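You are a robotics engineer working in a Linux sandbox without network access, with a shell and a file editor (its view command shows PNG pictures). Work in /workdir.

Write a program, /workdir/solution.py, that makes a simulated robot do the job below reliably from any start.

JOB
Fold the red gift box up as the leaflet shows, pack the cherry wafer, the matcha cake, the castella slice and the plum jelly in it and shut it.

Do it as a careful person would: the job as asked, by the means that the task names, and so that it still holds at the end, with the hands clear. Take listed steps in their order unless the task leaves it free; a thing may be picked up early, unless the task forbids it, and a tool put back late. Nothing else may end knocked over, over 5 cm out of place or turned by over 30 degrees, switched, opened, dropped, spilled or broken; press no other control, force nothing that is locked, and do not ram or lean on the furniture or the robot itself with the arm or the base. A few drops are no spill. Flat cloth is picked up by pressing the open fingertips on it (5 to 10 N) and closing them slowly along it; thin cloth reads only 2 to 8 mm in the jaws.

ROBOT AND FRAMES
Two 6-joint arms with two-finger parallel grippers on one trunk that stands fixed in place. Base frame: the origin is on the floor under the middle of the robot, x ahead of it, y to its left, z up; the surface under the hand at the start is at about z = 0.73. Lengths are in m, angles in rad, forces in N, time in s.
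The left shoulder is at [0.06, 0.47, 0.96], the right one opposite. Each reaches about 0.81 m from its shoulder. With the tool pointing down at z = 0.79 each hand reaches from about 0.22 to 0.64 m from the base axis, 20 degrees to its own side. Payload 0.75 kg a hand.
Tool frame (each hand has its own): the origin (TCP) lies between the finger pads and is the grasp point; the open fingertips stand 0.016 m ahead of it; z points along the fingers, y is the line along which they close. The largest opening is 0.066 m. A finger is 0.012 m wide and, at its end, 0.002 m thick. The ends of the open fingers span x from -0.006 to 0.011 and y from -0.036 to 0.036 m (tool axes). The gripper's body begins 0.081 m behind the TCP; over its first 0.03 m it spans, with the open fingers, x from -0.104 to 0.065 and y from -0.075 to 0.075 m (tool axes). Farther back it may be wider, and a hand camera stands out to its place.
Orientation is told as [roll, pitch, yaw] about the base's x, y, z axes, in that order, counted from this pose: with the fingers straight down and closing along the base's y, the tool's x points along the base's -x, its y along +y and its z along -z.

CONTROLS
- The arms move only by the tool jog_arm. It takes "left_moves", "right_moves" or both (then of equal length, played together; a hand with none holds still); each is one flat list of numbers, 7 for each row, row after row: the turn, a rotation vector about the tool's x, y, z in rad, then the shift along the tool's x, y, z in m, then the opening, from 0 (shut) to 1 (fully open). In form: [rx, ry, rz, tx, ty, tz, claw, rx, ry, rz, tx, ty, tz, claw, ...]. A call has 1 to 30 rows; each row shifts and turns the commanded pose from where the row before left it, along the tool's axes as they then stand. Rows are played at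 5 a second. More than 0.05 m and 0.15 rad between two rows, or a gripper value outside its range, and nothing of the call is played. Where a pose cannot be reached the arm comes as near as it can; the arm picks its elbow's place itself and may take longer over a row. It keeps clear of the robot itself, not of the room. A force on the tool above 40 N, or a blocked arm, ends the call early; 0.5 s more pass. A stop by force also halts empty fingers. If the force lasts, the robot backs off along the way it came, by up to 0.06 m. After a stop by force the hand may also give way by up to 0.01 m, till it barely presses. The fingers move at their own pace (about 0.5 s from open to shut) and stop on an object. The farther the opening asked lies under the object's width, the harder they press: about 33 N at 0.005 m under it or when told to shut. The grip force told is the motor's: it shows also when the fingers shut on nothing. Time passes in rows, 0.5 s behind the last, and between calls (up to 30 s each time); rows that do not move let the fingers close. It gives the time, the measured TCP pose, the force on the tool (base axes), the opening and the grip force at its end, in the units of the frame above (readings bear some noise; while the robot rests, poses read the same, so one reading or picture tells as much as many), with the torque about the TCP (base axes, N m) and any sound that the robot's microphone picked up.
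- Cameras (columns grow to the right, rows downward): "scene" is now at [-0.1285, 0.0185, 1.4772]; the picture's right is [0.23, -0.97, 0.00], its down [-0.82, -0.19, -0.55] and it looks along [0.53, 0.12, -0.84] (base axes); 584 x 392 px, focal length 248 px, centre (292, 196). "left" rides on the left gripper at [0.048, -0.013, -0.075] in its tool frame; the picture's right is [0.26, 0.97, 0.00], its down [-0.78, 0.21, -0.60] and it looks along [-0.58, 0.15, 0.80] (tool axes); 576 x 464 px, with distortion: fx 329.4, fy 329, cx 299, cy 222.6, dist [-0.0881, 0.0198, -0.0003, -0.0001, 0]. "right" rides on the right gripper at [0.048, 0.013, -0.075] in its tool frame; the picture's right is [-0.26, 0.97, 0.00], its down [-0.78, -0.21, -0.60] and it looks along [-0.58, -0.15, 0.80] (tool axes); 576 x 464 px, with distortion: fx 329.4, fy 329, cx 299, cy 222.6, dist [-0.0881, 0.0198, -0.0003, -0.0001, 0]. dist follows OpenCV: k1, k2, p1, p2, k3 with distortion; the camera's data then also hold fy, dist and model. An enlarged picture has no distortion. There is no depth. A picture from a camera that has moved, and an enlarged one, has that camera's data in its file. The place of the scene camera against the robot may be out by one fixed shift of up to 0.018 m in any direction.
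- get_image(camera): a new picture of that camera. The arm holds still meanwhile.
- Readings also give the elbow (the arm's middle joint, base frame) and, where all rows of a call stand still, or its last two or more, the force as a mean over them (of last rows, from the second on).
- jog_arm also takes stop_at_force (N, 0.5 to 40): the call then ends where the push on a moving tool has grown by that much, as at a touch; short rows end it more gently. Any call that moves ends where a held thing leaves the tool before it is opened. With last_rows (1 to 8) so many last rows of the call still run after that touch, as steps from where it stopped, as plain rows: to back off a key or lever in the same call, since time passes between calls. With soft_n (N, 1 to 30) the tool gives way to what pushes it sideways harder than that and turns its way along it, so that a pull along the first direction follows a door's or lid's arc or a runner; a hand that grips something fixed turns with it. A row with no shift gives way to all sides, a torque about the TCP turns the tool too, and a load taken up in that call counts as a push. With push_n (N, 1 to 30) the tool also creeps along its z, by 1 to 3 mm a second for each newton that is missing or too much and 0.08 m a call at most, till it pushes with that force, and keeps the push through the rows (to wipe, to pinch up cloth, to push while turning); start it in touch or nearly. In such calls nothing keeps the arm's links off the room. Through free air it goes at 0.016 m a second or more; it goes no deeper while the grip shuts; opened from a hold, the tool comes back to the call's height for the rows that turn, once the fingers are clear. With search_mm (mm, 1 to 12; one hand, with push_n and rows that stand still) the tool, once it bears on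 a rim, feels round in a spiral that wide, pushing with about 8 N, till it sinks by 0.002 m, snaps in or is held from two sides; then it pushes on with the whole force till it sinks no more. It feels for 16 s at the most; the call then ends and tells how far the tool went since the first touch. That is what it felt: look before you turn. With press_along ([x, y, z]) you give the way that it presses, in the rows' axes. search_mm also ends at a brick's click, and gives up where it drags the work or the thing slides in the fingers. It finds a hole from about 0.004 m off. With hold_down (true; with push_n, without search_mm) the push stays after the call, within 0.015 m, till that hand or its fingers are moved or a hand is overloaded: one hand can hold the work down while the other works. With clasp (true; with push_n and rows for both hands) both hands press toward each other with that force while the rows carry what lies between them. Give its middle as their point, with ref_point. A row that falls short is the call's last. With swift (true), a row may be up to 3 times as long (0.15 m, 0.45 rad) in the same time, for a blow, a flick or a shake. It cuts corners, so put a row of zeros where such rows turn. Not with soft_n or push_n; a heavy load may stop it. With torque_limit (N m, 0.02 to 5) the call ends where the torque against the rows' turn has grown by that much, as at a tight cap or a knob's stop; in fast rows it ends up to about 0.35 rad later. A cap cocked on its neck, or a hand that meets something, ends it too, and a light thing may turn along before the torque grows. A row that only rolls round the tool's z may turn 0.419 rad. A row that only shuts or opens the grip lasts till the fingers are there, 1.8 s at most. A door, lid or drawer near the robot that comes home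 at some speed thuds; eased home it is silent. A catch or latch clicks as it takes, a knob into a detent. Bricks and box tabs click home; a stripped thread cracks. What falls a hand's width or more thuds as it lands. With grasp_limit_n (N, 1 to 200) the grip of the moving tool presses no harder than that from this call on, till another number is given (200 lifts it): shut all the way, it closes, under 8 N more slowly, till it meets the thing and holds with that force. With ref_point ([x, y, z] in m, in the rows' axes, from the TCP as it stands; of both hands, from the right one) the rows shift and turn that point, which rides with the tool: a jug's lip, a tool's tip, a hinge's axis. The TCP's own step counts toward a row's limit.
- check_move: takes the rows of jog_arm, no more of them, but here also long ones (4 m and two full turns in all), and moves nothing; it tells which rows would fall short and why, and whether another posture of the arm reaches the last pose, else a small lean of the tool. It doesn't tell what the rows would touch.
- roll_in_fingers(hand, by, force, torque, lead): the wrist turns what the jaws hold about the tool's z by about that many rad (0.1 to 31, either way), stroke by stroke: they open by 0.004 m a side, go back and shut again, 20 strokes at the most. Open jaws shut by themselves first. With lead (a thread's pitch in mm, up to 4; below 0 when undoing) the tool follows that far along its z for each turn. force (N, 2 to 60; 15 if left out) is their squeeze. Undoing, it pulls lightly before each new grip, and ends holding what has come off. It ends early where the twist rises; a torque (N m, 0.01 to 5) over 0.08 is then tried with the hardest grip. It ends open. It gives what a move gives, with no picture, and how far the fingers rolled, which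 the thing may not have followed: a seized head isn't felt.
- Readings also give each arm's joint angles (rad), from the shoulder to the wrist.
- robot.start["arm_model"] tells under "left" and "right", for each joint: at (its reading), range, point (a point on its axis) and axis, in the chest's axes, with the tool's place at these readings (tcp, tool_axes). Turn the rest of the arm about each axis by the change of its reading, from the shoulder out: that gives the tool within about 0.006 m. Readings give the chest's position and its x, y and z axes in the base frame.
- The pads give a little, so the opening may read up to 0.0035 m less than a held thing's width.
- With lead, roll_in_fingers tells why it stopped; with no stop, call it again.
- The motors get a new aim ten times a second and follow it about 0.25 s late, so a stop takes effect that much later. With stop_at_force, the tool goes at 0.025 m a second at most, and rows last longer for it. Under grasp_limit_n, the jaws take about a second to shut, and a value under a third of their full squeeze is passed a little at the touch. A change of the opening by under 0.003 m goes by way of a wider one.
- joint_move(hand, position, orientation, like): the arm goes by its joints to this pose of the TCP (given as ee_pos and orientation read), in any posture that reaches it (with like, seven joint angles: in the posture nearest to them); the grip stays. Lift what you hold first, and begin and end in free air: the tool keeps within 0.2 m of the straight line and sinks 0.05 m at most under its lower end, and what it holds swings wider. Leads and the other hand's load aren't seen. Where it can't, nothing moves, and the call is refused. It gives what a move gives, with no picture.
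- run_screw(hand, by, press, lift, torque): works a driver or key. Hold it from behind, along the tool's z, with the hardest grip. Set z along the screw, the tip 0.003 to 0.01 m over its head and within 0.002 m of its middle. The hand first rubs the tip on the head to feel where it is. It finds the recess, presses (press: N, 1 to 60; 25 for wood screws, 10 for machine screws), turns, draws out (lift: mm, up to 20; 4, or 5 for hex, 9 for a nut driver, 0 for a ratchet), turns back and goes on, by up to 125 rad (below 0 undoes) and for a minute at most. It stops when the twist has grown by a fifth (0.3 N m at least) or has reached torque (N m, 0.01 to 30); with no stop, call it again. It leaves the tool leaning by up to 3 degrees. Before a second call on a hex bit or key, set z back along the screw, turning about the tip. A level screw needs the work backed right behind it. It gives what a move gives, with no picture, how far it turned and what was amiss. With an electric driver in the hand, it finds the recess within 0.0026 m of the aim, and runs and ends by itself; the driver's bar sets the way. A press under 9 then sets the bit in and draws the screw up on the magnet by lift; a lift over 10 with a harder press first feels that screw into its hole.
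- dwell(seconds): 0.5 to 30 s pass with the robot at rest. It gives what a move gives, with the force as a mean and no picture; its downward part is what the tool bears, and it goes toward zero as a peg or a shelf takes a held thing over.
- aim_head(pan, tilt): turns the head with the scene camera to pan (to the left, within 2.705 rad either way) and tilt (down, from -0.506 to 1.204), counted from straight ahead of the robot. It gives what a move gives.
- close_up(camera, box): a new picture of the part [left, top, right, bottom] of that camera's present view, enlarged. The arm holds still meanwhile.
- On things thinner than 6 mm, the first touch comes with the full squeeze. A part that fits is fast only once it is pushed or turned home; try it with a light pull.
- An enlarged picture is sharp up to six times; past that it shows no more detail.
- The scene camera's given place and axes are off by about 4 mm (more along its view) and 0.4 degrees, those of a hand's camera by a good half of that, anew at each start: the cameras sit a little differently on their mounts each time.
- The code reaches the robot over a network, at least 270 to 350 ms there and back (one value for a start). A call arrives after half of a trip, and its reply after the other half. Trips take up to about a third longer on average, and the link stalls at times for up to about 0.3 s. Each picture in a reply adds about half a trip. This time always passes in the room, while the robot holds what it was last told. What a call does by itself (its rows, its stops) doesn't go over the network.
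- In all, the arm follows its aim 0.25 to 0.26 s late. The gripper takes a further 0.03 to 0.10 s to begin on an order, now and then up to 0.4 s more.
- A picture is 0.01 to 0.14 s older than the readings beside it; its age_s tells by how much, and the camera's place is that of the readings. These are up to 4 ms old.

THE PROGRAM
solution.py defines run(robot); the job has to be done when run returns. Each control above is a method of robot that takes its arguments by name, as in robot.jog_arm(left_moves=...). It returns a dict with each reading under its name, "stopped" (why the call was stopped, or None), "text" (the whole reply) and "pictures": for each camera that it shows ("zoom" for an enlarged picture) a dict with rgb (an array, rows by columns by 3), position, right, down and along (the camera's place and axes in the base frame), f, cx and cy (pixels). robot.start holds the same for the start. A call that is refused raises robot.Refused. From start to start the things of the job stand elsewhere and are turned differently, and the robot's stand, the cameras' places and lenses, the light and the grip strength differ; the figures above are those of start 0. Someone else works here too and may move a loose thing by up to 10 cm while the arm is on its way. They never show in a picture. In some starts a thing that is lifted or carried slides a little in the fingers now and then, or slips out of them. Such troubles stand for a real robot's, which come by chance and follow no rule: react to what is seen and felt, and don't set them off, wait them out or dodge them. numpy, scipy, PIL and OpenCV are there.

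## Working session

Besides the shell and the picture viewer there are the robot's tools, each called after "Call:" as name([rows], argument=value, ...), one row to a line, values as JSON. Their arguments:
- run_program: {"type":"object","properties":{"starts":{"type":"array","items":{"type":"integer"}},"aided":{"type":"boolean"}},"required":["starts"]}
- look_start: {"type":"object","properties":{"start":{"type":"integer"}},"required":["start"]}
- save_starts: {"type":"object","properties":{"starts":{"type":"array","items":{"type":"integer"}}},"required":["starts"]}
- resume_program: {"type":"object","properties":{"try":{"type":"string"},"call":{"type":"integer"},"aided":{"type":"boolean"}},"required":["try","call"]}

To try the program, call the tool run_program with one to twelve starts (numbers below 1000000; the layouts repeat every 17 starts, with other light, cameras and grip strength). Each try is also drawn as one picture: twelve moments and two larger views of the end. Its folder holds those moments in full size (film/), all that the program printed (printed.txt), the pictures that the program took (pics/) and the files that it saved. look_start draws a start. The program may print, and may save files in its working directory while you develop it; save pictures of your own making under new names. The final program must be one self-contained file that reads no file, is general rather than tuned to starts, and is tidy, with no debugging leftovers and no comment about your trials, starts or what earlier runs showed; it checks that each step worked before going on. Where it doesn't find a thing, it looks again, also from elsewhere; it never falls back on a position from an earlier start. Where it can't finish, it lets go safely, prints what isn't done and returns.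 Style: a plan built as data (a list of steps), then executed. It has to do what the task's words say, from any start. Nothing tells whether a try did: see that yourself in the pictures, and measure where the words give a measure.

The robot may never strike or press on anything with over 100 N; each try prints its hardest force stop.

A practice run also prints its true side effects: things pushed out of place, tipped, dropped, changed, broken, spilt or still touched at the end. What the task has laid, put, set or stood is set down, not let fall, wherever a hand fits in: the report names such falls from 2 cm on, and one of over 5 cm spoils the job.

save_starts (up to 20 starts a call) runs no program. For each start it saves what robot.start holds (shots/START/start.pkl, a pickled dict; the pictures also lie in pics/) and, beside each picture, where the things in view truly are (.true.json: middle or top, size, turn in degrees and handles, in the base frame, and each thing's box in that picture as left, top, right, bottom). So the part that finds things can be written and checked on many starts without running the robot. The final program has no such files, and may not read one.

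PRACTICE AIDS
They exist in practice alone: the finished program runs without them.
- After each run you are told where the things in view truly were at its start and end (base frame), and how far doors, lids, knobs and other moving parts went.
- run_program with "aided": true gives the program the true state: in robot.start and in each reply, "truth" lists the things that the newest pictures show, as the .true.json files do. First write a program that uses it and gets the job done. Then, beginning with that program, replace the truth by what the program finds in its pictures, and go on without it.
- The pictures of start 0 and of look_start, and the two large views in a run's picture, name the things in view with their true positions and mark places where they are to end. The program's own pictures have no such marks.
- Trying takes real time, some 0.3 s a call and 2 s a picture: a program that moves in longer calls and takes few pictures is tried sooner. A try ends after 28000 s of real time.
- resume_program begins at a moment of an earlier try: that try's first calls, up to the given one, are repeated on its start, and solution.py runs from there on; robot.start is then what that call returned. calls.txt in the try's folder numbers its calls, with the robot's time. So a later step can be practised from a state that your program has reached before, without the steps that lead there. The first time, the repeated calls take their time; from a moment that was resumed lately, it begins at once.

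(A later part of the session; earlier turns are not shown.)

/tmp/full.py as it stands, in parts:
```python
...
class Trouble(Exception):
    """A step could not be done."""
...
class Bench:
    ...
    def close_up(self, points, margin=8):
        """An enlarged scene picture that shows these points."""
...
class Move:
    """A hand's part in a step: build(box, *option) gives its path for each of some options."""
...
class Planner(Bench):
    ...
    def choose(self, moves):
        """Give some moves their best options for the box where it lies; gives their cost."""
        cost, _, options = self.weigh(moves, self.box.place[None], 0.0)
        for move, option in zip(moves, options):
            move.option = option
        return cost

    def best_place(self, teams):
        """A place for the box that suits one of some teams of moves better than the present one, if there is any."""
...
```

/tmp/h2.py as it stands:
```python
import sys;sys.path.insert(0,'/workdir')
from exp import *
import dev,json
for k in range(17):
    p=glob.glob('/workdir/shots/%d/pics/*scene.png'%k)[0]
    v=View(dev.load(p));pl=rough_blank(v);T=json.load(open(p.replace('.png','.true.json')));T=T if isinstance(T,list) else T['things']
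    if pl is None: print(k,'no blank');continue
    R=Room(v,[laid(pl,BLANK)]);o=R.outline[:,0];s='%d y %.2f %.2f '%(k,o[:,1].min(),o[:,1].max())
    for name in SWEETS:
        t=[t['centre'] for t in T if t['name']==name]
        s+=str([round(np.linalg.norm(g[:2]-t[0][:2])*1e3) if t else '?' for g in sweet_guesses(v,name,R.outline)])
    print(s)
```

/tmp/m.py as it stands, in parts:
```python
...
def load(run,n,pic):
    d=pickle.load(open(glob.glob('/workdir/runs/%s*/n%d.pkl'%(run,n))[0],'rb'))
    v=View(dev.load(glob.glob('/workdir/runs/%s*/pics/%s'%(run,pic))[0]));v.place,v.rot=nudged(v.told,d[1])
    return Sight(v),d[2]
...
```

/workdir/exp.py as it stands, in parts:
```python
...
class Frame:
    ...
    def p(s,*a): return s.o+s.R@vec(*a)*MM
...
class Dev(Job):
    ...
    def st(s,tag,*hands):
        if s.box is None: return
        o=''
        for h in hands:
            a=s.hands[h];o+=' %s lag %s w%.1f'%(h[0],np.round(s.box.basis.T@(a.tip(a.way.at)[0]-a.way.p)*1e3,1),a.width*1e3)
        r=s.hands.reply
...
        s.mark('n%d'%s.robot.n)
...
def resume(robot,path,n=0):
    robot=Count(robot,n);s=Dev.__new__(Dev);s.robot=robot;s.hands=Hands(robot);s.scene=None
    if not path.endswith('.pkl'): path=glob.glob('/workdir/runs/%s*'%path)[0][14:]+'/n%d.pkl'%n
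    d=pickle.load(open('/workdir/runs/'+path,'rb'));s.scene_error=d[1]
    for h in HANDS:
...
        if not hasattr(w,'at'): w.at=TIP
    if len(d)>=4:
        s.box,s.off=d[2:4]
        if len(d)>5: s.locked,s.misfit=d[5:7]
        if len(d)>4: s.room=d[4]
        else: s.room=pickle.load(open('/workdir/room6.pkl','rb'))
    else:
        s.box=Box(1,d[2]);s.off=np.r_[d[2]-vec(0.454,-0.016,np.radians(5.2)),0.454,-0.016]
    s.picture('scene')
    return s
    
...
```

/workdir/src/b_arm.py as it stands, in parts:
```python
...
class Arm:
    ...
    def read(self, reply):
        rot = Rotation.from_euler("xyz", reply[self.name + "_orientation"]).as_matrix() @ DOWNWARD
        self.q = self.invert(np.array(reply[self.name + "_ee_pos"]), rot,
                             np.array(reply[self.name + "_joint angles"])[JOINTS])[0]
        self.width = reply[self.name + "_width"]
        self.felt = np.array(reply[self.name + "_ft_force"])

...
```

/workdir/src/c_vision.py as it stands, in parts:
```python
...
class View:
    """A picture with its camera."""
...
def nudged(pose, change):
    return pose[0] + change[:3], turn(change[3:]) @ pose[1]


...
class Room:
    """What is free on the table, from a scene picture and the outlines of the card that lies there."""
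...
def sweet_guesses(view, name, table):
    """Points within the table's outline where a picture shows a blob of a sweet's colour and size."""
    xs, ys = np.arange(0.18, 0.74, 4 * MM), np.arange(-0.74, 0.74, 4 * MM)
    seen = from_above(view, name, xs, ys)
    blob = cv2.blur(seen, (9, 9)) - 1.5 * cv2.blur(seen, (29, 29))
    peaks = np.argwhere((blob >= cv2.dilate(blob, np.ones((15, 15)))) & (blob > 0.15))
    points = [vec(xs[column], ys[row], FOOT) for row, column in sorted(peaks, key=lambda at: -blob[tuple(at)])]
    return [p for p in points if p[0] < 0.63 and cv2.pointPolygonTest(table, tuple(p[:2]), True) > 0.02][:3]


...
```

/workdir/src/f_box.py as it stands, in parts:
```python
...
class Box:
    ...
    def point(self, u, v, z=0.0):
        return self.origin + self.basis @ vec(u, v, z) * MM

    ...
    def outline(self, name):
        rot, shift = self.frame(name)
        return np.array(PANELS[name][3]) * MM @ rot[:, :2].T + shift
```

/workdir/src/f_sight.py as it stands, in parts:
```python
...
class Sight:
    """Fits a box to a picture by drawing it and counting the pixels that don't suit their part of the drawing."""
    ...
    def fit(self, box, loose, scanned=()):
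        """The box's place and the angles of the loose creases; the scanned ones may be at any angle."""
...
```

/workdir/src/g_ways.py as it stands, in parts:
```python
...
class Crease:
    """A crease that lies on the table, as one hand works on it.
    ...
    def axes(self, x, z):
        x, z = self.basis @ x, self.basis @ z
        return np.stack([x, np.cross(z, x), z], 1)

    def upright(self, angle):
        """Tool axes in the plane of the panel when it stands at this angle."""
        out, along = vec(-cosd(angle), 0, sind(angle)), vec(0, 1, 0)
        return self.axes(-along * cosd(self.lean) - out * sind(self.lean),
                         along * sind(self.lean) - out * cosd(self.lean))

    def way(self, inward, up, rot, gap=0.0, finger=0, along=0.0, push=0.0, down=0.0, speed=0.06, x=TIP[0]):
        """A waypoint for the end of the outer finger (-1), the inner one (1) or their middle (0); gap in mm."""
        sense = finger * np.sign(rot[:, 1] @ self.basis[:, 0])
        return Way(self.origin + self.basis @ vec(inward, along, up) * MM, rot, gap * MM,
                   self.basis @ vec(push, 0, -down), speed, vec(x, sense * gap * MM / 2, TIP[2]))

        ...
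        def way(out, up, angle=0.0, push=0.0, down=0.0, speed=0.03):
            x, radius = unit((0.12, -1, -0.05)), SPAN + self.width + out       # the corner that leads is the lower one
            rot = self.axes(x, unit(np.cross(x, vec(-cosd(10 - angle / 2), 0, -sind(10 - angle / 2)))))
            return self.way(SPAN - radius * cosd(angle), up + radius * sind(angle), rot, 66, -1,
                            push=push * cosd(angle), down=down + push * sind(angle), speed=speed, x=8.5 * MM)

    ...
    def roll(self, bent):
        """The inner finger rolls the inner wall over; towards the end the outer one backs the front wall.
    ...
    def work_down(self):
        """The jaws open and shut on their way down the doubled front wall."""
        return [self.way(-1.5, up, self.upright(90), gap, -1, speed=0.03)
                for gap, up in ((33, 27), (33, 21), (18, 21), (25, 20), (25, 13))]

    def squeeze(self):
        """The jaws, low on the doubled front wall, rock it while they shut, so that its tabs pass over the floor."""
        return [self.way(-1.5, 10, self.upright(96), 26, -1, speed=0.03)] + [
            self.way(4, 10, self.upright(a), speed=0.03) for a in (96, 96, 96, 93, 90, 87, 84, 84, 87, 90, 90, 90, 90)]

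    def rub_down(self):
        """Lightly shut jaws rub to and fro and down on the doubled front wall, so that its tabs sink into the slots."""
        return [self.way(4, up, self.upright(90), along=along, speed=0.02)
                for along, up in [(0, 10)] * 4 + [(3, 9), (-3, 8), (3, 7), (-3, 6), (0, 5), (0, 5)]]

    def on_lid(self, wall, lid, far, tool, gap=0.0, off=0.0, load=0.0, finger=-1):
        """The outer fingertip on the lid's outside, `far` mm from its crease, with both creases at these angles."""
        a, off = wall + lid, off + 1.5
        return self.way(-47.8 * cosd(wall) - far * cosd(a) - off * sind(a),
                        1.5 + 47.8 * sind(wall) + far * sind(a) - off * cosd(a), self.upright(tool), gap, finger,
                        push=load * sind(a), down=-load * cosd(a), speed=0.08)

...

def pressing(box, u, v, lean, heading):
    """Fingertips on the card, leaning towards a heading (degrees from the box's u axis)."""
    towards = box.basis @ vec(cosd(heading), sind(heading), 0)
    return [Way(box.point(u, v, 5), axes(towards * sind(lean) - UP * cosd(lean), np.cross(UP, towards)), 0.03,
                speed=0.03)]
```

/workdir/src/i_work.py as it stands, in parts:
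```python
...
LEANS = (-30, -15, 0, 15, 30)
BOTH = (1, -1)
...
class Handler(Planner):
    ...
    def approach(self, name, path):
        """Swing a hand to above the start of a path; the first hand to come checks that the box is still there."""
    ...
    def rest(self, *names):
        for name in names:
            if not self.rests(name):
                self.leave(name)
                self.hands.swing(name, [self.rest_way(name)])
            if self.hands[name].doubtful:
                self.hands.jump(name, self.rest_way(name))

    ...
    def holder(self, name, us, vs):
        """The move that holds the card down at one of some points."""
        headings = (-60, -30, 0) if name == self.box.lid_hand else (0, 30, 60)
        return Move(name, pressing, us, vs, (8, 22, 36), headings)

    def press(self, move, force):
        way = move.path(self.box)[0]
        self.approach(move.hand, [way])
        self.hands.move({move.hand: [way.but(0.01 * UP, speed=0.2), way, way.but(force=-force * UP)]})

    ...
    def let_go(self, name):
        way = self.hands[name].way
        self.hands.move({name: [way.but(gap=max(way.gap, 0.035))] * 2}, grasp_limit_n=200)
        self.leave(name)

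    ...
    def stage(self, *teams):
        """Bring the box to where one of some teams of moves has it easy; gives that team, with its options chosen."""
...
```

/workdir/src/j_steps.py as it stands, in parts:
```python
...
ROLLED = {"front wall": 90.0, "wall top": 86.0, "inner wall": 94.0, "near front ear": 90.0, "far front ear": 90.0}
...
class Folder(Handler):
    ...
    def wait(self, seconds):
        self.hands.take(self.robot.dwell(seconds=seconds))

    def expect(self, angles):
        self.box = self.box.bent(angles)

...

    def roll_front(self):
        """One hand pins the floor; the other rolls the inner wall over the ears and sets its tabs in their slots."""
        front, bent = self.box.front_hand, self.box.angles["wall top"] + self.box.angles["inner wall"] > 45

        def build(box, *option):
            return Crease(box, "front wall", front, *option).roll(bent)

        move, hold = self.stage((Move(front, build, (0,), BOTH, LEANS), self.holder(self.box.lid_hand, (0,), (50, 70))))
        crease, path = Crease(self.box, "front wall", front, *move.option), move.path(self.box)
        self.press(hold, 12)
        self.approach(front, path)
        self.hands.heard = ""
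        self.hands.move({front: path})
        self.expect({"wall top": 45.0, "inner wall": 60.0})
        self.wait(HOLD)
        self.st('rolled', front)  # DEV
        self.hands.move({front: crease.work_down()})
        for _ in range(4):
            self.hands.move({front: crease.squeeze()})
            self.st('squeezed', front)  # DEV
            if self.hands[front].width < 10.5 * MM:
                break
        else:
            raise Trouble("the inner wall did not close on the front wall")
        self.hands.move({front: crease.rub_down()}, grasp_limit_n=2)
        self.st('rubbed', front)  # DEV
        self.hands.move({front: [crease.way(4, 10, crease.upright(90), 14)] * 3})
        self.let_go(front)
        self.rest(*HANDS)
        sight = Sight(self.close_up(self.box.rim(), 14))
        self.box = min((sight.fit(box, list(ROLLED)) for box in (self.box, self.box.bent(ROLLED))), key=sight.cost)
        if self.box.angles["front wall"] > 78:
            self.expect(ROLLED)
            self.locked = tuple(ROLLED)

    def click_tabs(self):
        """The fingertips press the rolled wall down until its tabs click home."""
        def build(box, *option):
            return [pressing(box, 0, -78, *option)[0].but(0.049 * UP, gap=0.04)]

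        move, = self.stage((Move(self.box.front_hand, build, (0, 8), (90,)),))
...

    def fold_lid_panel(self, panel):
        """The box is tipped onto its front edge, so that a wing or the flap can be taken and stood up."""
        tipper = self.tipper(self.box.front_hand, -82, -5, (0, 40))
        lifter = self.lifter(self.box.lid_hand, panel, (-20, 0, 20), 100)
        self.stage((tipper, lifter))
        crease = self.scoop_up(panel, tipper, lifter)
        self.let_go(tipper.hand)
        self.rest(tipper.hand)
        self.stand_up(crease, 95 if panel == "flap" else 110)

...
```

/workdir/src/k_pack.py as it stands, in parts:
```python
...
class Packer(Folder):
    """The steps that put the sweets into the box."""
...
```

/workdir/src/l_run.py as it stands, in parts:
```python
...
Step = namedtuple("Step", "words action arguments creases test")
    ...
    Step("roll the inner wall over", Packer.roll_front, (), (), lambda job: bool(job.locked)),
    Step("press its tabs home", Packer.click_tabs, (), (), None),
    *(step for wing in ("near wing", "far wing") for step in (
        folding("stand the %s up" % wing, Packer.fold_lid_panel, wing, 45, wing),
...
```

```bash
cd /workdir; sed -i "s/^    s.picture('scene')$/    s.picture('scene');s.hands.reply=robot.start/" exp.py; python3 - <<'E'
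s=open('/workdir/src/c_vision.py').read()
s=s.replace("blob = cv2.blur(seen, (9, 9)) - 1.5 * cv2.blur(seen, (29, 29))","blob = cv2.GaussianBlur(seen, (0, 0), 3) - 1.5 * cv2.blur(seen, (29, 29))")
open('/workdir/src/c_vision.py','w').write(s)
E
python3 /tmp/h2.py | cut -c1-80
```

```text
0 y -0.75 0.71 [8, 606][5][14, 849][7]
1 y -0.71 0.75 [18, 544, 534][11][25][9]
2 y -0.66 0.75 [9, 554, 562][10][9][7]
3 y -0.75 0.70 [4, 583, 584][9][5][10]
4 y -0.64 0.75 [14, 517, 521][4][13][5]
5 y -0.69 0.75 [10, 511, 514][9][8][10]
6 y -0.70 0.75 [15, 532, 537][19][14][19]
7 y -0.70 0.75 [6, 877][7][9, 792][7]
8 y -0.63 0.75 [14, 357, 326][14][14][12]
9 y -0.75 0.70 [15, 451, 225][7][17][9]
10 y -0.73 0.75 [17, 539, 529][21][12][21]
11 y -0.70 0.75 [11, 270, 734][10][17, 183][12]
12 y -0.70 0.75 [3, 572, 574][9][2][4]
13 y -0.75 0.75 [19, 482, 298][19][21][18]
14 y -0.70 0.75 [13, 833][14][21][13]
15 y -0.75 0.75 [10, 502, 500][9][5][13]
16 y -0.69 0.75 [9, 483, 476][16][7][17]
```

Call:
resume_program(try="071_start0", call=366, aided=true)

```text
start 0: the program ran to its end; ended at 1302 s after 122 calls; force stops 0; side effects: none; picture: runs/077_start0/film.png
truly, at the start (base frame, m): red gift box middle [0.409, -0.128, 0.731], turned 7.0 degrees; cherry wafer middle [0.332, 0.405, 0.743], turned -75.0 degrees; red gift box inside top [0.409, -0.127, 0.733], turned 7.0 degrees; matcha cake middle [0.465, -0.408, 0.743], turned 78.0 degrees; castella slice middle [0.43, 0.426, 0.743], turned -80.0 degrees; plum jelly middle [0.366, -0.395, 0.743], turned 87.0 degrees; red gift box left side middle [0.294, -0.142, 0.731], turned to 0.0 degrees (shut 90.0, open 0.0); red gift box left back ear middle [0.282, -0.037, 0.731], turned to 0.0 degrees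 (shut 90.0, open 0.0); red gift box left front ear middle [0.306, -0.248, 0.731], turned to -0.0 degrees (shut 90.0, open 0.0); red gift box back wall middle [0.397, -0.023, 0.731], turned to -0.0 degrees (shut 90.0, open 0.0); red gift box front wall middle [0.421, -0.233, 0.731], turned to -0.0 degrees (shut 90.0, open 0.0); red gift box wall top middle [0.424, -0.261, 0.731], turned to -0.0 degrees (shut 90.0, open 0.0); red gift box left lid wing middle [0.28, 0.068, 0.731], turned to 0.0 degrees (shut 90.0, open 0.0); red gift box inner wall middle [0.427, -0.287, 0.731], turned to -0.0 degrees (shut 90.0, open 0.0); red gift box right side middle [0.524, -0.115, 0.731], turned to 0.0 degrees (shut 90.0, open 0.0); red gift box lid middle [0.385, 0.077, 0.731], turned to 0.0 degrees (shut 90.0, open 0.0)
truly, at the end (base frame, m): red gift box middle [0.345, -0.005, 0.731], turned 0.0 degrees; cherry wafer middle [0.332, 0.405, 0.743], turned -75.0 degrees; red gift box inside top [0.345, -0.003, 0.733], turned 0.0 degrees; matcha cake middle [0.465, -0.408, 0.743], turned 78.0 degrees; castella slice middle [0.43, 0.426, 0.743], turned -80.0 degrees; plum jelly middle [0.366, -0.395, 0.743], turned 87.0 degrees; black sweets tray middle [0.381, 0.415, 0.737], turned -78.0 degrees; brown sweets tray middle [0.415, -0.401, 0.737], turned 82.0 degrees; red gift box lid flap middle [0.343, 0.298, 0.732], turned to 0.2 degrees (shut 90.0, open 0.0); red gift box lid middle [0.344, 0.202, 0.732], turned to -0.1 degrees (shut 90.0, open 0.0); red gift box left lid wing middle [0.238, 0.204, 0.732], turned to 0.8 degrees (shut 90.0, open 0.0); red gift box right lid wing middle [0.449, 0.205, 0.732], turned to 0.3 degrees (shut 90.0, open 0.0); red gift box wall top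 middle [0.345, -0.116, 0.773], turned to 41.2 degrees (shut 90.0, open 0.0); red gift box inner wall middle [0.345, -0.093, 0.783], turned to 70.2 degrees (shut 90.0, open 0.0); red gift box front wall middle [0.345, -0.101, 0.751], turned to 52.1 degrees (shut 90.0, open 0.0); red gift box back wall middle [0.344, 0.101, 0.732], turned to 0.1 degrees (shut 90.0, open 0.0)
truly, parts that move: red gift box left side turns from 90 (shut) to 0 (open) degrees: 0 at the start, 0 to 88.3 on the way, 85.9 at the end; red gift box left back ear turns from 90 (shut) to 0 (open) degrees: 0 at the start, 0 to 86 on the way, 85.8 at the end; red gift box left front ear turns from 90 (shut) to 0 (open) degrees: -0 at the start, -0 to 94.2 on the way, 86 at the end; red gift box back wall turns from 90 (shut) to 0 (open) degrees: -0 at the start, -0 to 1.7 on the way, 0.1 at the end; red gift box front wall turns from 90 (shut) to 0 (open) degrees: -0 at the start, -0 to 90.6 on the way, 52.1 at the end; red gift box wall top turns from 90 (shut) to 0 (open) degrees: -0 at the start, -0 to 75.6 on the way, 41.2 at the end; red gift box left lid wing turns from 90 (shut) to 0 (open) degrees: 0 at the start, 0 to 1 on the way, 0.8 at the end; red gift box inner wall turns from 90 (shut) to 0 (open) degrees: -0 at the start, -0 to 114.2 on the way, 70.2 at the end
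```

```bash
cd /workdir; cat > lg.sh <<'E'
#!/bin/bash
# lg.sh RUNDIRGLOB [from] [to] [width]: compact log
d=$(ls -d /workdir/runs/$1* | tail -1); sed 's/np\.int64//g;s/np\.float64//g;s/box \[[^]]*\] -*[0-9]* tilt 0;*//;s/front wall/fw/g;s/wall top/wt/g;s/inner wall \([0-9-]\)/iw \1/g;s/front ear \([0-9-]\)/fe \1/g;s/back ear \([0-9-]\)/be \1/g;s/lid wing/wing/g;s/  */ /g' $d/log.txt | sed -n "${2:-1},${3:-\$}p" | cut -c1-${4:-150}
E
chmod +x lg.sh; ./lg.sh 077
```

```text
== roll the inner wall over 949 #367 iw 8.1; wt 2.6; fw 46.6 
 staged 0.0 [(0, 1, -15), (0, 70, 36, 0)]
rolled 976 #373 r lag [ 3.5 -0.6 12.5] w26.2 wt 67.9; iw 55; fw 90.6; Rfe 94.1; Rbe 85.2; Lfe 94.2; Rside 88.7; Lside 86.9 
squeezed 983 #375 r lag [ 7. -2.6 5. ] w8.2 iw 111.6; fw 90.3; wt 68.4; Rfe 89.8; Rbe 85.2; Lfe 89.8; Rside 88.6; Lside 88.3 
rubbed 986 #376 r lag [ 6.6 -2.3 5.8] w9.5 fw 90; iw 111.1; wt 68.8; Rfe 89.6; Rbe 85.2; Lfe 89.6; Rside 88.6; Lside 88.3 
LOC [342. -2. -2.] mis 0.001 err [ 0. 1.7 -0.1] wt 41+9 iw 63-6 ffe 87+17
Could not yet roll the inner wall over: the pictures don't show it done.
== roll the inner wall over 1003 #385 wt 41.2; iw 62.9; fw 51.9 
 staged 0.0 [(0, 1, -15), (0, 70, 36, 0)]
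rolled 1032 #391 r lag [ 4.8 -2. 4.2] w21.8 wt 54.1; iw 93.7; fw 89.6; Lbe 86; Rbe 85.1; Lfe 91.1; Lside 86.3 
squeezed 1038 #393 r lag [ 5.6 -1.2 3.4] w7.8 iw 113.3; fw 90.3; wt 66.6; Lbe 86; Rbe 85.1; Lfe 89.8; Lside 88.1; Rside 88.3 
rubbed 1042 #394 r lag [ 5.9 -1.2 5.6] w9.3 fw 90.1; iw 113; wt 66.8; Lbe 86; Rbe 85.1; Lfe 89.7; Lside 88.1; Rside 88.3 
LOC [342. -2. -2.] mis 0.001 err [1.3 1.5 0.1] wt 41+9 iw 66-6 ffe 87+17
Could not yet roll the inner wall over: the pictures don't show it done.
== roll the inner wall over 1057 #403 wt 41.2; iw 65.9 
 staged 0.0 [(0, 1, -15), (0, 70, 36, 0)]
FAULT stopped in row 19 (right hand): the held thing left the tool; the commanded pose is now the measured one
rolled 1090 #410 r lag [ 4.6 -0.5 6.6] w24.6 box [0.341, -0.004, 0.733] -2 tilt 1; wt 49.1; iw 94.2; fw 89; Lbe 85.9; Rbe 85.1; Lfe 90.4; Rside 88.1; 
squeezed 1096 #412 r lag [ 7.8 0.3 10. ] w8.2 iw 113; fw 90.1; wt 66.9; Lbe 85.9; Rbe 85.1; Lfe 89.7; Lside 88.2; Rside 88.2 
rubbed 1100 #413 r lag [ 8.1 1. 12. ] w11.0 iw 110.8; fw 90.2; wt 66.6; Lbe 85.9; Rbe 85.1; Lfe 89.8; Rside 88.2; Lside 88.2 
LOC [343. -2. -2.] mis 0.001 err [1.4 1.9 0.1] wt 41+12 iw 67-7 ffe 87+17
Could not yet roll the inner wall over: the pictures don't show it done.
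== roll the inner wall over 1118 #424 wt 41.2; iw 67.4; fw 52 
 staged 0.0 [(0, 1, -15), (0, 70, 36, 0)]
FAULT stopped in row 19 (right hand): the held thing left the tool; the commanded pose is now the measured one
rolled 1149 #431 r lag [ 2.4 -0.6 6.7] w24.0 box [0.342, -0.005, 0.733] -1 tilt 1; wt 50.1; iw 93.9; fw 89.5; Lbe 85.9; Rbe 85; Lfe 90.8; Rside 88.1; 
FAULT stopped in row 6 (right hand): the held thing left the tool; the commanded pose is now the measured one
squeezed 1157 #434 r lag [ 6.6 0.3 11.4] w7.9 iw 114.2; fw 90.4; wt 65.6; Lbe 85.9; Rbe 85; Lfe 89.8; Lside 88.1; Rside 88.1 
rubbed 1160 #435 r lag [ 7.4 1. 11.6] w10.6 iw 112.4; fw 90; wt 65.6; Lbe 85.9; Rbe 85; Lfe 89.6; Lside 88.1; Rside 88.2 
LOC [345. -2. -1.] mis 0.001 err [0.9 1.9 0. ] wt 41+11 iw 69-6 ffe 87+17
Could not yet roll the inner wall over: the pictures don't show it done.
== roll the inner wall over 1178 #446 wt 41.2; iw 68.8; fw 52.1 
 staged 0.0 [(0, 1, -15), (0, 70, 36, 0)]
FAULT stopped in row 19 (right hand): the held thing left the tool; the commanded pose is now the measured one
rolled 1210 #453 r lag [ 4.8 -0.3 8.6] w24.8 wt 49.7; iw 88.2; fw 89.7; Lbe 85.9; Rbe 85; Lfe 90; Rside 87.9; Lside 87.1 
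squeezed 1216 #455 r lag [ 8. 0.7 10.6] w8.2 iw 113.4; fw 90.2; wt 66.5; Lbe 85.9; Rbe 85; Lfe 89.7; Lside 88.2; Rside 88.2 
rubbed 1220 #456 r lag [ 7.9 1.3 13.5] w10.0 iw 112.2; fw 90; wt 66.4; Lbe 85.9; Rbe 85; Lfe 89.6; Lside 88.2; Rside 88.2 
LOC [346. -2. 0.] mis 0.001 err [1.7 1.4 0.5] wt 41+13 iw 70-9 ffe 87+17
Could not yet roll the inner wall over: the pictures don't show it done.
== roll the inner wall over 1239 #467 wt 41.2; iw 69.7 
 staged 0.0 [(0, 1, -15), (0, 70, 36, 0)]
FAULT stopped in row 19 (right hand): the held thing left the tool; the commanded pose is now the measured one
rolled 1270 #474 r lag [ 3.2 -1.3 6.2] w24.4 box [0.344, -0.005, 0.734] 0 tilt 2; wt 52.4; iw 93.4; fw 87.8; back wall 1.7; Lbe 85.8; Rbe 84.9; Lfe 89
squeezed 1277 #476 r lag [ 9.2 0. 10.5] w8.0 iw 113.2; fw 90.2; wt 66.7; Lbe 85.8; Rbe 84.9; Lfe 89.7; Rside 88.2; Lside 88.2 
rubbed 1281 #477 r lag [ 9.2 0.4 12.2] w10.5 iw 112.1; fw 90; wt 66.1; Lbe 85.8; Rbe 84.9; Lfe 89.6; Rside 88.2; Lside 88.2 
LOC [347. -2. 1.] mis 0.001 err [2. 1.6 0.3] wt 41+16 iw 70-10 ffe 87+17
Could not yet roll the inner wall over: the pictures don't show it done.
GAVE UP roll the inner wall over the pictures don't show it done
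```

```bash
cd /workdir; python3 - <<'E'
s=open('src/g_ways.py').read()
old=s[s.index("    def rub_down(self):"):s.index("    def on_lid(")]
s=s.replace(old,'')
s=s.replace('''def pressing(box''','''def topping(box, u, across, back, facing):
    """Shut fingertips on the doubled front wall, the hand leaning out across the box and back towards the lid."""
    z = -box.basis @ vec(np.sign(u) * np.tan(np.radians(across)), np.tan(np.radians(back)), 1)
    return [Way(box.point(u, -77, 54), axes(z, facing * box.basis[:, 0]), speed=0.03)]


def pressing(box''')
open('src/g_ways.py','w').write(s)

s=open('src/j_steps.py').read()
old=s[s.index("    def roll_front(self):"):s.index("    def fold_lid_panel")]
new='''    def roll_front(self):
        """One hand rolls the inner wall over the ears; the other pins the floor, then presses the tabs home."""
        front, lid = self.box.front_hand, self.box.lid_hand
        bent = self.box.angles["wall top"] + self.box.angles["inner wall"] > 45

        def build(box, *option):
            return Crease(box, "front wall", front, *option).roll(bent)

        move, top = self.stage(*((Move(front, build, [25 * side], BOTH, LEANS),
                                  Move(lid, topping, [-65 * side], (10, 25, 40), (0, 15, 30), BOTH)) for side in BOTH))
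        crease, path = Crease(self.box, "front wall", front, *move.option), move.path(self.box)
        hold = self.holder(lid, (0,), (50, 70))
        self.choose([Move(front, lambda box: path), hold])
        self.press(hold, 12)
        self.approach(front, path)
        self.hands.heard = ""
        self.hands.move({front: path})
        self.expect({"wall top": 45.0, "inner wall": 60.0})
        self.wait(2.0)
        self.st('rolled', front)  # DEV
        self.hands.move({front: crease.work_down()})
        for _ in range(4):
            self.hands.move({front: crease.squeeze()})
            self.st('squeezed', front)  # DEV
            if self.hands[front].width < 10.5 * MM:
                break
        else:
            raise Trouble("the inner wall did not close on the front wall")
        self.press(top, 12)
        for grip, force in ((6, 15), (3, 18), (2, 22)):
            self.hands.move({lid: self.hands[lid].way.but(force=-force * UP)})
            self.hands.move({front: [self.hands[front].way] * 5}, grasp_limit_n=grip)
            self.st('pressed', front, lid)  # DEV
            if "click" in self.hands.heard:
                break
        self.hands.move({front: [crease.way(4, 12, crease.upright(90), 16)] * 3})
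        self.wait(2.0)
        self.st('opened', front, lid)  # DEV
        self.rest(lid)
        self.let_go(front)
        self.rest(*HANDS)
        sight = Sight(self.close_up(self.box.rim(), 14))
        self.box = min((sight.fit(box, list(ROLLED)) for box in (self.box, self.box.bent(ROLLED))), key=sight.cost)
        if self.box.angles["front wall"] > 78:
            self.expect(ROLLED)
            self.locked = tuple(ROLLED)

'''
s=s.replace(old,new)
open('src/j_steps.py','w').write(s)
s=open('src/l_run.py').read()
s=s.replace('''    Step("press its tabs home", Packer.click_tabs, (), (), None),\n''','')
open('src/l_run.py','w').write(s)
E
cat > /tmp/pl2.py <<'E'
import sys,time;sys.path.insert(0,'/workdir')
from exp import *
class R: pass
for run,n,k in(('071_start0',366,0),('071_start7',390,7),('071_start13',340,13)):
    r=R();r.start=pickle.load(open('/workdir/shots/%d/start.pkl'%k,'rb'))
    Dev.picture=lambda s,c:None
    s=resume(r,run,n)
    v=View(__import__('dev').load(sorted(glob.glob('/workdir/runs/%s/pics/*scene.png'%run),key=lambda p:abs(int(p.split('/')[-1][:3])-n))[0]));v.place,v.rot=nudged(v.told,s.scene_error)
    s.room=Room(v,[s.box.outline(n) for n in PANELS])
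    front,lid=s.box.front_hand,s.box.lid_hand
    def build(box,*o): return Crease(box,'front wall',front,*o).roll(False)
    teams=[(Move(front,build,[25*side],BOTH,LEANS),Move(lid,topping,[-65*side],(10,25,40),(0,15,30),BOTH)) for side in BOTH]
    t=time.time();p=s.best_place(teams);print(s.box.place,time.time()-t)
    if p is not None: s.box=s.box.at(p)
    for t in teams: print(round(s.choose(t),2),[m.option for m in t])
E
python3 /tmp/pl2.py
```

```text
  place 1.9 -> 0.2 [ 0.4  -0.02  5.  ]
[ 0.3437  0.0002 -0.021 ] 2.274329662322998
0.1 [(25, 1, 0), (-65, 40, 30, -1)]
13.07 [(-25, 1, 30), (65, 10, 30, -1)]
  place 0.8 -> 0.7 [ 0.38  -0.06  10.001]
[ 0.349  -0.0446  0.0783] 0.5647001266479492
0.8 [(25, 1, -30), (-65, 10, 30, -1)]
10.63 [(-25, 1, 30), (65, 10, 30, 1)]
[ 0.3477 -0.0596  0.0663] 0.21427202224731445
0.44 [(25, 1, -30), (-65, 10, 30, -1)]
11.15 [(-25, 1, 30), (65, 10, 30, 1)]
```

```bash
cd /workdir; cat solution.py; ls src; wc -l src/*; cat exp.py
```

```text
import sys;sys.path.insert(0,'/workdir')
from exp import *
def run(robot):
    s=resume(robot,'071_start0',366);quiet()
    s.room=Room(s.scene,[s.box.outline(n) for n in PANELS])
    go(s,'roll')
__pycache__
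a_geometry.py
b_arm.py
c_vision.py
d_calibrate.py
e_robot.py
f_box.py
f_sight.py
g_ways.py
h_plan.py
i_work.py
j_steps.py
k_pack.py
l_run.py
      0 src/__pycache__
     86 src/a_geometry.py
    348 src/b_arm.py
    261 src/c_vision.py
     92 src/d_calibrate.py
    125 src/e_robot.py
     85 src/f_box.py
    165 src/f_sight.py
    186 src/g_ways.py
    113 src/h_plan.py
    164 src/i_work.py
    302 src/j_steps.py
    152 src/k_pack.py
     92 src/l_run.py
   2171 total
import sys,pickle,glob;sys.path.insert(0,'/workdir/src')
from e_robot import *
np.set_printoptions(linewidth=200,suppress=True,precision=4)
def truth(T):
    if not T: return ''
    o=[]
    for t in T:
        n=t['name']
        if n=='red gift box': o.insert(0,'box %s %g tilt %g'%(t['centre'],t['yaw'],t['tilt']))
        elif 'now' in t and abs(t['now'])>1.5: o.append('%s %g'%(n[13:].replace('left ','L').replace('right ','R'),t['now']))
    return '; '.join(o)
def save(b,extra,name='state'):
    pickle.dump(({h:vars(b.hands[h]) for h in HANDS},b.scene_error,extra),open(name+'.pkl','wb'))
def restore(robot,path):
    b=Bench.__new__(Bench);b.robot=robot;b.hands=Hands(robot);b.scene=None
    A,b.scene_error,extra=pickle.load(open(path,'rb'))
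    for h in HANDS:
        vars(b.hands[h]).update(A[h]);w=b.hands[h].way
        if not hasattr(w,'at'): w.at=TIP
    return b,extra
class Frame:
    def __init__(s,place): s.o=vec(place[0],place[1],TABLE);s.R=turn(UP*place[2])
    def p(s,*a): return s.o+s.R@vec(*a)*MM
    def d(s,*a): return s.R@vec(*a)
    def inv(s,p): return s.R.T@(p-s.o)/MM
def rep(b,F,tag,pic=True,hands=HANDS):
    s=''
    for h in hands:
        a=b.hands[h];s+=' %s %s err %s f %s w %.1f|'%(h[0],np.round(F.inv(a.tip(a.way.at)[0]),1),np.round(F.inv(a.tip(a.way.at)[0])-F.inv(a.way.p),1),np.round(F.R.T@a.felt),a.width*1e3)
    T=b.hands.reply.get('truth')
    if pic:
        if b.scene is None: b.picture('scene')
        pix=b.scene.project(F.p(0,0,30) if pic in (True,1) else F.p(*pic));w=b.scene.size/4.5
        T=b.robot.close_up(camera='scene',box=[int(a) for a in(*(pix-w/2),*(pix+w/2))]).get('truth')
    print(tag,b.hands.reply['t'],s,truth(T),b.hands.heard);b.hands.heard=''
def ang(b,name):
    for t in b.hands.reply.get('truth') or []:
        if t['name']=='red gift box '+name: return t.get('now')
def boxpos(b):
    for t in b.hands.reply.get('truth') or []:
        if t['name']=='red gift box': return t['centre'],t['yaw']
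def retruth(b,F,off):
    """frame from truth; off = calibrated minus true"""
    for t in b.hands.reply.get('truth') or []:
        if t['name']=='red gift box':
            G=Frame(vec(t['centre'][0],t['centre'][1],np.radians(t['yaw']))+off);F.o,F.R=G.o,G.R

from l_run import *
PIV={'left side':(-91.6,0),'right side':(91.6,0),'front wall':(0,-81.7),'back wall':(0,81.6),'lid':(0,129.4),'lid flap':(0,282.6)}
def myname(n,side):
    n=n[13:].replace('lid wing','wing').replace('lid flap','flap')
    a,b=('near','far')[::side]
    return n.replace('left',a).replace('right',b)
def truebox(T,old,off=None):
    """Box from truth; off=(shift xy, dyaw, about xy)"""
    t=[t for t in T if t['name']=='red gift box']
    if not t: return None
    t=t[0];yaw=np.radians(t['yaw']);side=1 if np.cos(yaw)>0 else -1
    ang=dict(old.angles) if old else dict.fromkeys(PANELS,0.0)
    for k in T:
        if 'now' in k and k['name'].startswith('red gift box'): ang[myname(k['name'],side)]=k['now']
    x0=vec(t['centre'][0],side*t['centre'][1],side*wrap(yaw,np.pi))
    def res(x):
        B=Box(side,x,ang);r=[(x[:2]-x0[:2])*1e3,[np.degrees(x[2]-x0[2])]]
        for k in T:
            if k['name'][13:] in PIV and 'pivot' in k:
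                n=myname(k['name'],side);rot,sh=B.frame(n)
                r.append((rot@vec(*PANELS[n][1],0)*MM+sh-k['pivot'])[:2]*1e3)
        return np.concatenate(r)
    x=solve(res,x0,1e-5,2)[0]
    if off is not None:
        p=vec(x[0],side*x[1],0);c=vec(*off[3:5],0);p=turn(UP*off[2])@(p-c)+c+vec(*off[:2],0)
        x=vec(p[0],side*p[1],x[2]+side*off[2])
    return Box(side,x,ang)
class Count:
    def __init__(s,r,n=0): s.r=r;s.n=n;s.seen={};s.start=r.start;s.Refused=getattr(r,'Refused',Exception)
    def __getattr__(s,k):
        f=getattr(s.r,k)
        def g(**a):
            s.n+=1;r=f(**a);s.last=r
            for t in r.get('truth') or []:
                if 'now' in t and t['name'].startswith('red gift box'): s.seen[t['name']]=t['now']
            return r
        return g
def short(n): return ''.join(w[0] for w in n.split()) if ' ' in n else n
class Dev(Job):
    off=None;nh=0
    def saw(s,sight,box,loose,scanned):
        T=s.robot.last.get('truth');mis=sight.misfit(box);true=None
        o='LOC %s mis %.3f'%(np.round(box.place*(1e3,1e3,57.3)),mis)
        if T:
            if s.off is None:
                t=truebox(T,box);P=lambda b:vec(b.place[0],b.side*b.place[1],b.side*b.place[2]);s.off=np.r_[P(box)-P(t),P(t)[:2]]
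            true=truebox(T,box.bent({myname(k,box.side):a for k,a in s.robot.seen.items()}),s.off)
        if true:
            o+=' err %s '%np.round((box.place-true.place)*(1e3,1e3,57.3),1)
            o+=' '.join('%s%s %.0f%+.0f'%('*'*(n in scanned),short(n),true.angles[n],box.angles[n]-true.angles[n]) for n in PANELS if n in scanned or abs(box.angles[n]-true.angles[n])>5 or abs(s.box.angles[n]-true.angles[n])>5)
        else: o+=' '+' '.join('%s %.0f'%(short(n),box.angles[n]) for n in PANELS if n in scanned or abs(box.angles[n]-s.box.angles[n])>5)
        print(o)
        pickle.dump((s.robot.last['pictures']['zoom'],s.scene_error,s.box,true or box,scanned,loose),open('v%d.pkl'%s.robot.n,'wb'))
    def tr(s):
        T=s.hands.reply.get('truth') or []
        return truth([t for t in T if abs(t.get('now',99)-(s.box.angles[myname(t['name'],s.box.side)] if 'now' in t else 0))>1.2])
    def st(s,tag,*hands):
        if s.box is None: return
        o=''
        for h in hands:
            a=s.hands[h];o+=' %s lag %s w%.1f'%(h[0],np.round(s.box.basis.T@(a.tip(a.way.at)[0]-a.way.p)*1e3,1),a.width*1e3)
        r=s.hands.reply
        print(tag,round(r['t']),'#%d'%s.robot.n,o,s.tr(),s.hands.heard[s.nh:] if len(s.hands.heard)>=s.nh else s.hands.heard,r['stopped'] or '',[k for k in r if 'reach' in k] or '');s.nh=len(s.hands.heard)
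        s.mark('n%d'%s.robot.n)
    def mark(s,name):
        pickle.dump(({h:vars(s.hands[h]) for h in HANDS},s.scene_error,s.box,s.off,s.room,s.locked,s.misfit),open(name+'.pkl','wb'))
def resume(robot,path,n=0):
    robot=Count(robot,n);s=Dev.__new__(Dev);s.robot=robot;s.hands=Hands(robot);s.scene=None
    if not path.endswith('.pkl'): path=glob.glob('/workdir/runs/%s*'%path)[0][14:]+'/n%d.pkl'%n
    d=pickle.load(open('/workdir/runs/'+path,'rb'));s.scene_error=d[1]
    for h in HANDS:
        vars(s.hands[h]).update(d[0][h]);s.hands[h].doubtful=d[0][h].get('doubtful',False);w=s.hands[h].way
        if not hasattr(w,'at'): w.at=TIP
    if len(d)>=4:
        s.box,s.off=d[2:4]
        if len(d)>5: s.locked,s.misfit=d[5:7]
        if len(d)>4: s.room=d[4]
        else: s.room=pickle.load(open('/workdir/room6.pkl','rb'))
    else:
        s.box=Box(1,d[2]);s.off=np.r_[d[2]-vec(0.454,-0.016,np.radians(5.2)),0.454,-0.016]
    s.picture('scene');s.hands.reply=robot.start
    return s
    
def go(s,first=0,last=99):
    plan=[Step("find the box",Job.begin,(),(),None)]+PLAN
    if isinstance(first,str): first=[k for k,p in enumerate(plan) if first in p.words][0]
    if isinstance(last,str): last=[k for k,p in enumerate(plan) if last in p.words][0]
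    import time
    for step in plan[first:last+1]:
        try: s.perform(step)
        except (Trouble,s.robot.Refused) as e:
            print('GAVE UP',step.words,e);s.retreat();return
    s.st('END cpu %.0f'%time.process_time())
def quiet(): sys.stdout=open('log.txt','w',buffering=1)
def fresh(robot):
    quiet();return Dev(Count(robot))wc: src/__pycache__: Is a directory
```

Call:
resume_program(try="071_start0", call=366, aided=true)

```text
start 0: the program ran to its end; ended at 1707 s after 305 calls; force stops 0; side effects: none; picture: runs/078_start0/film.png
truly, at the start (base frame, m): red gift box middle [0.409, -0.128, 0.731], turned 7.0 degrees; cherry wafer middle [0.332, 0.405, 0.743], turned -75.0 degrees; red gift box inside top [0.409, -0.127, 0.733], turned 7.0 degrees; matcha cake middle [0.465, -0.408, 0.743], turned 78.0 degrees; castella slice middle [0.43, 0.426, 0.743], turned -80.0 degrees; plum jelly middle [0.366, -0.395, 0.743], turned 87.0 degrees; red gift box left side middle [0.294, -0.142, 0.731], turned to 0.0 degrees (shut 90.0, open 0.0); red gift box left back ear middle [0.282, -0.037, 0.731], turned to 0.0 degrees (shut 90.0, open 0.0); red gift box left front ear middle [0.306, -0.248, 0.731], turned to -0.0 degrees (shut 90.0, open 0.0); red gift box back wall middle [0.397, -0.023, 0.731], turned to -0.0 degrees (shut 90.0, open 0.0); red gift box front wall middle [0.421, -0.233, 0.731], turned to -0.0 degrees (shut 90.0, open 0.0); red gift box wall top middle [0.424, -0.261, 0.731], turned to -0.0 degrees (shut 90.0, open 0.0); red gift box left lid wing middle [0.28, 0.068, 0.731], turned to 0.0 degrees (shut 90.0, open 0.0); red gift box inner wall middle [0.427, -0.287, 0.731], turned to -0.0 degrees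 (shut 90.0, open 0.0); red gift box right side middle [0.524, -0.115, 0.731], turned to 0.0 degrees (shut 90.0, open 0.0); red gift box lid middle [0.385, 0.077, 0.731], turned to 0.0 degrees (shut 90.0, open 0.0)
truly, at the end (base frame, m): red gift box middle [0.391, -0.084, 0.731], turned 5.0 degrees; castella slice middle [0.424, -0.049, 0.742], turned 5.0 degrees; black sweets tray middle [0.381, 0.415, 0.737], turned -78.0 degrees; brown sweets tray middle [0.415, -0.401, 0.737], turned 82.0 degrees; red gift box wall top middle [0.398, -0.162, 0.779], turned to 92.4 degrees (shut 90.0, open 0.0); red gift box front wall middle [0.399, -0.166, 0.756], turned to 89.4 degrees (shut 90.0, open 0.0); red gift box inner wall middle [0.398, -0.159, 0.756], turned to 86.8 degrees (shut 90.0, open 0.0); red gift box lid flap middle [0.398, -0.155, 0.753], turned to 86.0 degrees (shut 90.0, open 0.0); red gift box left side middle [0.3, -0.093, 0.756], turned to 89.6 degrees (shut 90.0, open 0.0); red gift box left lid wing middle [0.307, -0.088, 0.758], turned to 96.9 degrees (shut 90.0, open 0.0); red gift box lid middle [0.391, -0.078, 0.776], turned to 93.9 degrees (shut 90.0, open 0.0)
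truly, parts that move: red gift box left side turns from 90 (shut) to 0 (open) degrees: 0 at the start, 0 to 91.1 on the way, 89.6 at the end; red gift box left back ear turns from 90 (shut) to 0 (open) degrees: 0 at the start, 0 to 92.3 on the way, 89.5 at the end; red gift box left front ear turns from 90 (shut) to 0 (open) degrees: -0 at the start, -0 to 93.7 on the way, 89.6 at the end; red gift box back wall turns from 90 (shut) to 0 (open) degrees: -0 at the start, -0.5 to 90.6 on the way, 88.5 at the end; red gift box front wall turns from 90 (shut) to 0 (open) degrees: -0 at the start, -0 to 90.6 on the way, 89.4 at the end; red gift box wall top turns from 90 (shut) to 0 (open) degrees: -0 at the start, -0 to 97.7 on the way, 92.4 at the end; red gift box left lid wing turns from 90 (shut) to 0 (open) degrees: 0 at the start, 0 to 164.6 on the way, 96.9 at the end; red gift box inner wall turns from 90 (shut) to 0 (open) degrees: -0 at the start, -0 to 102.4 on the way, 86.8 at the end
```

```bash
cd /workdir; ./lg.sh 078 0 999 230 | cut -c1-230 | tail -150
```

```text
sed: -e expression #1, char 6: invalid usage of line address 0
```

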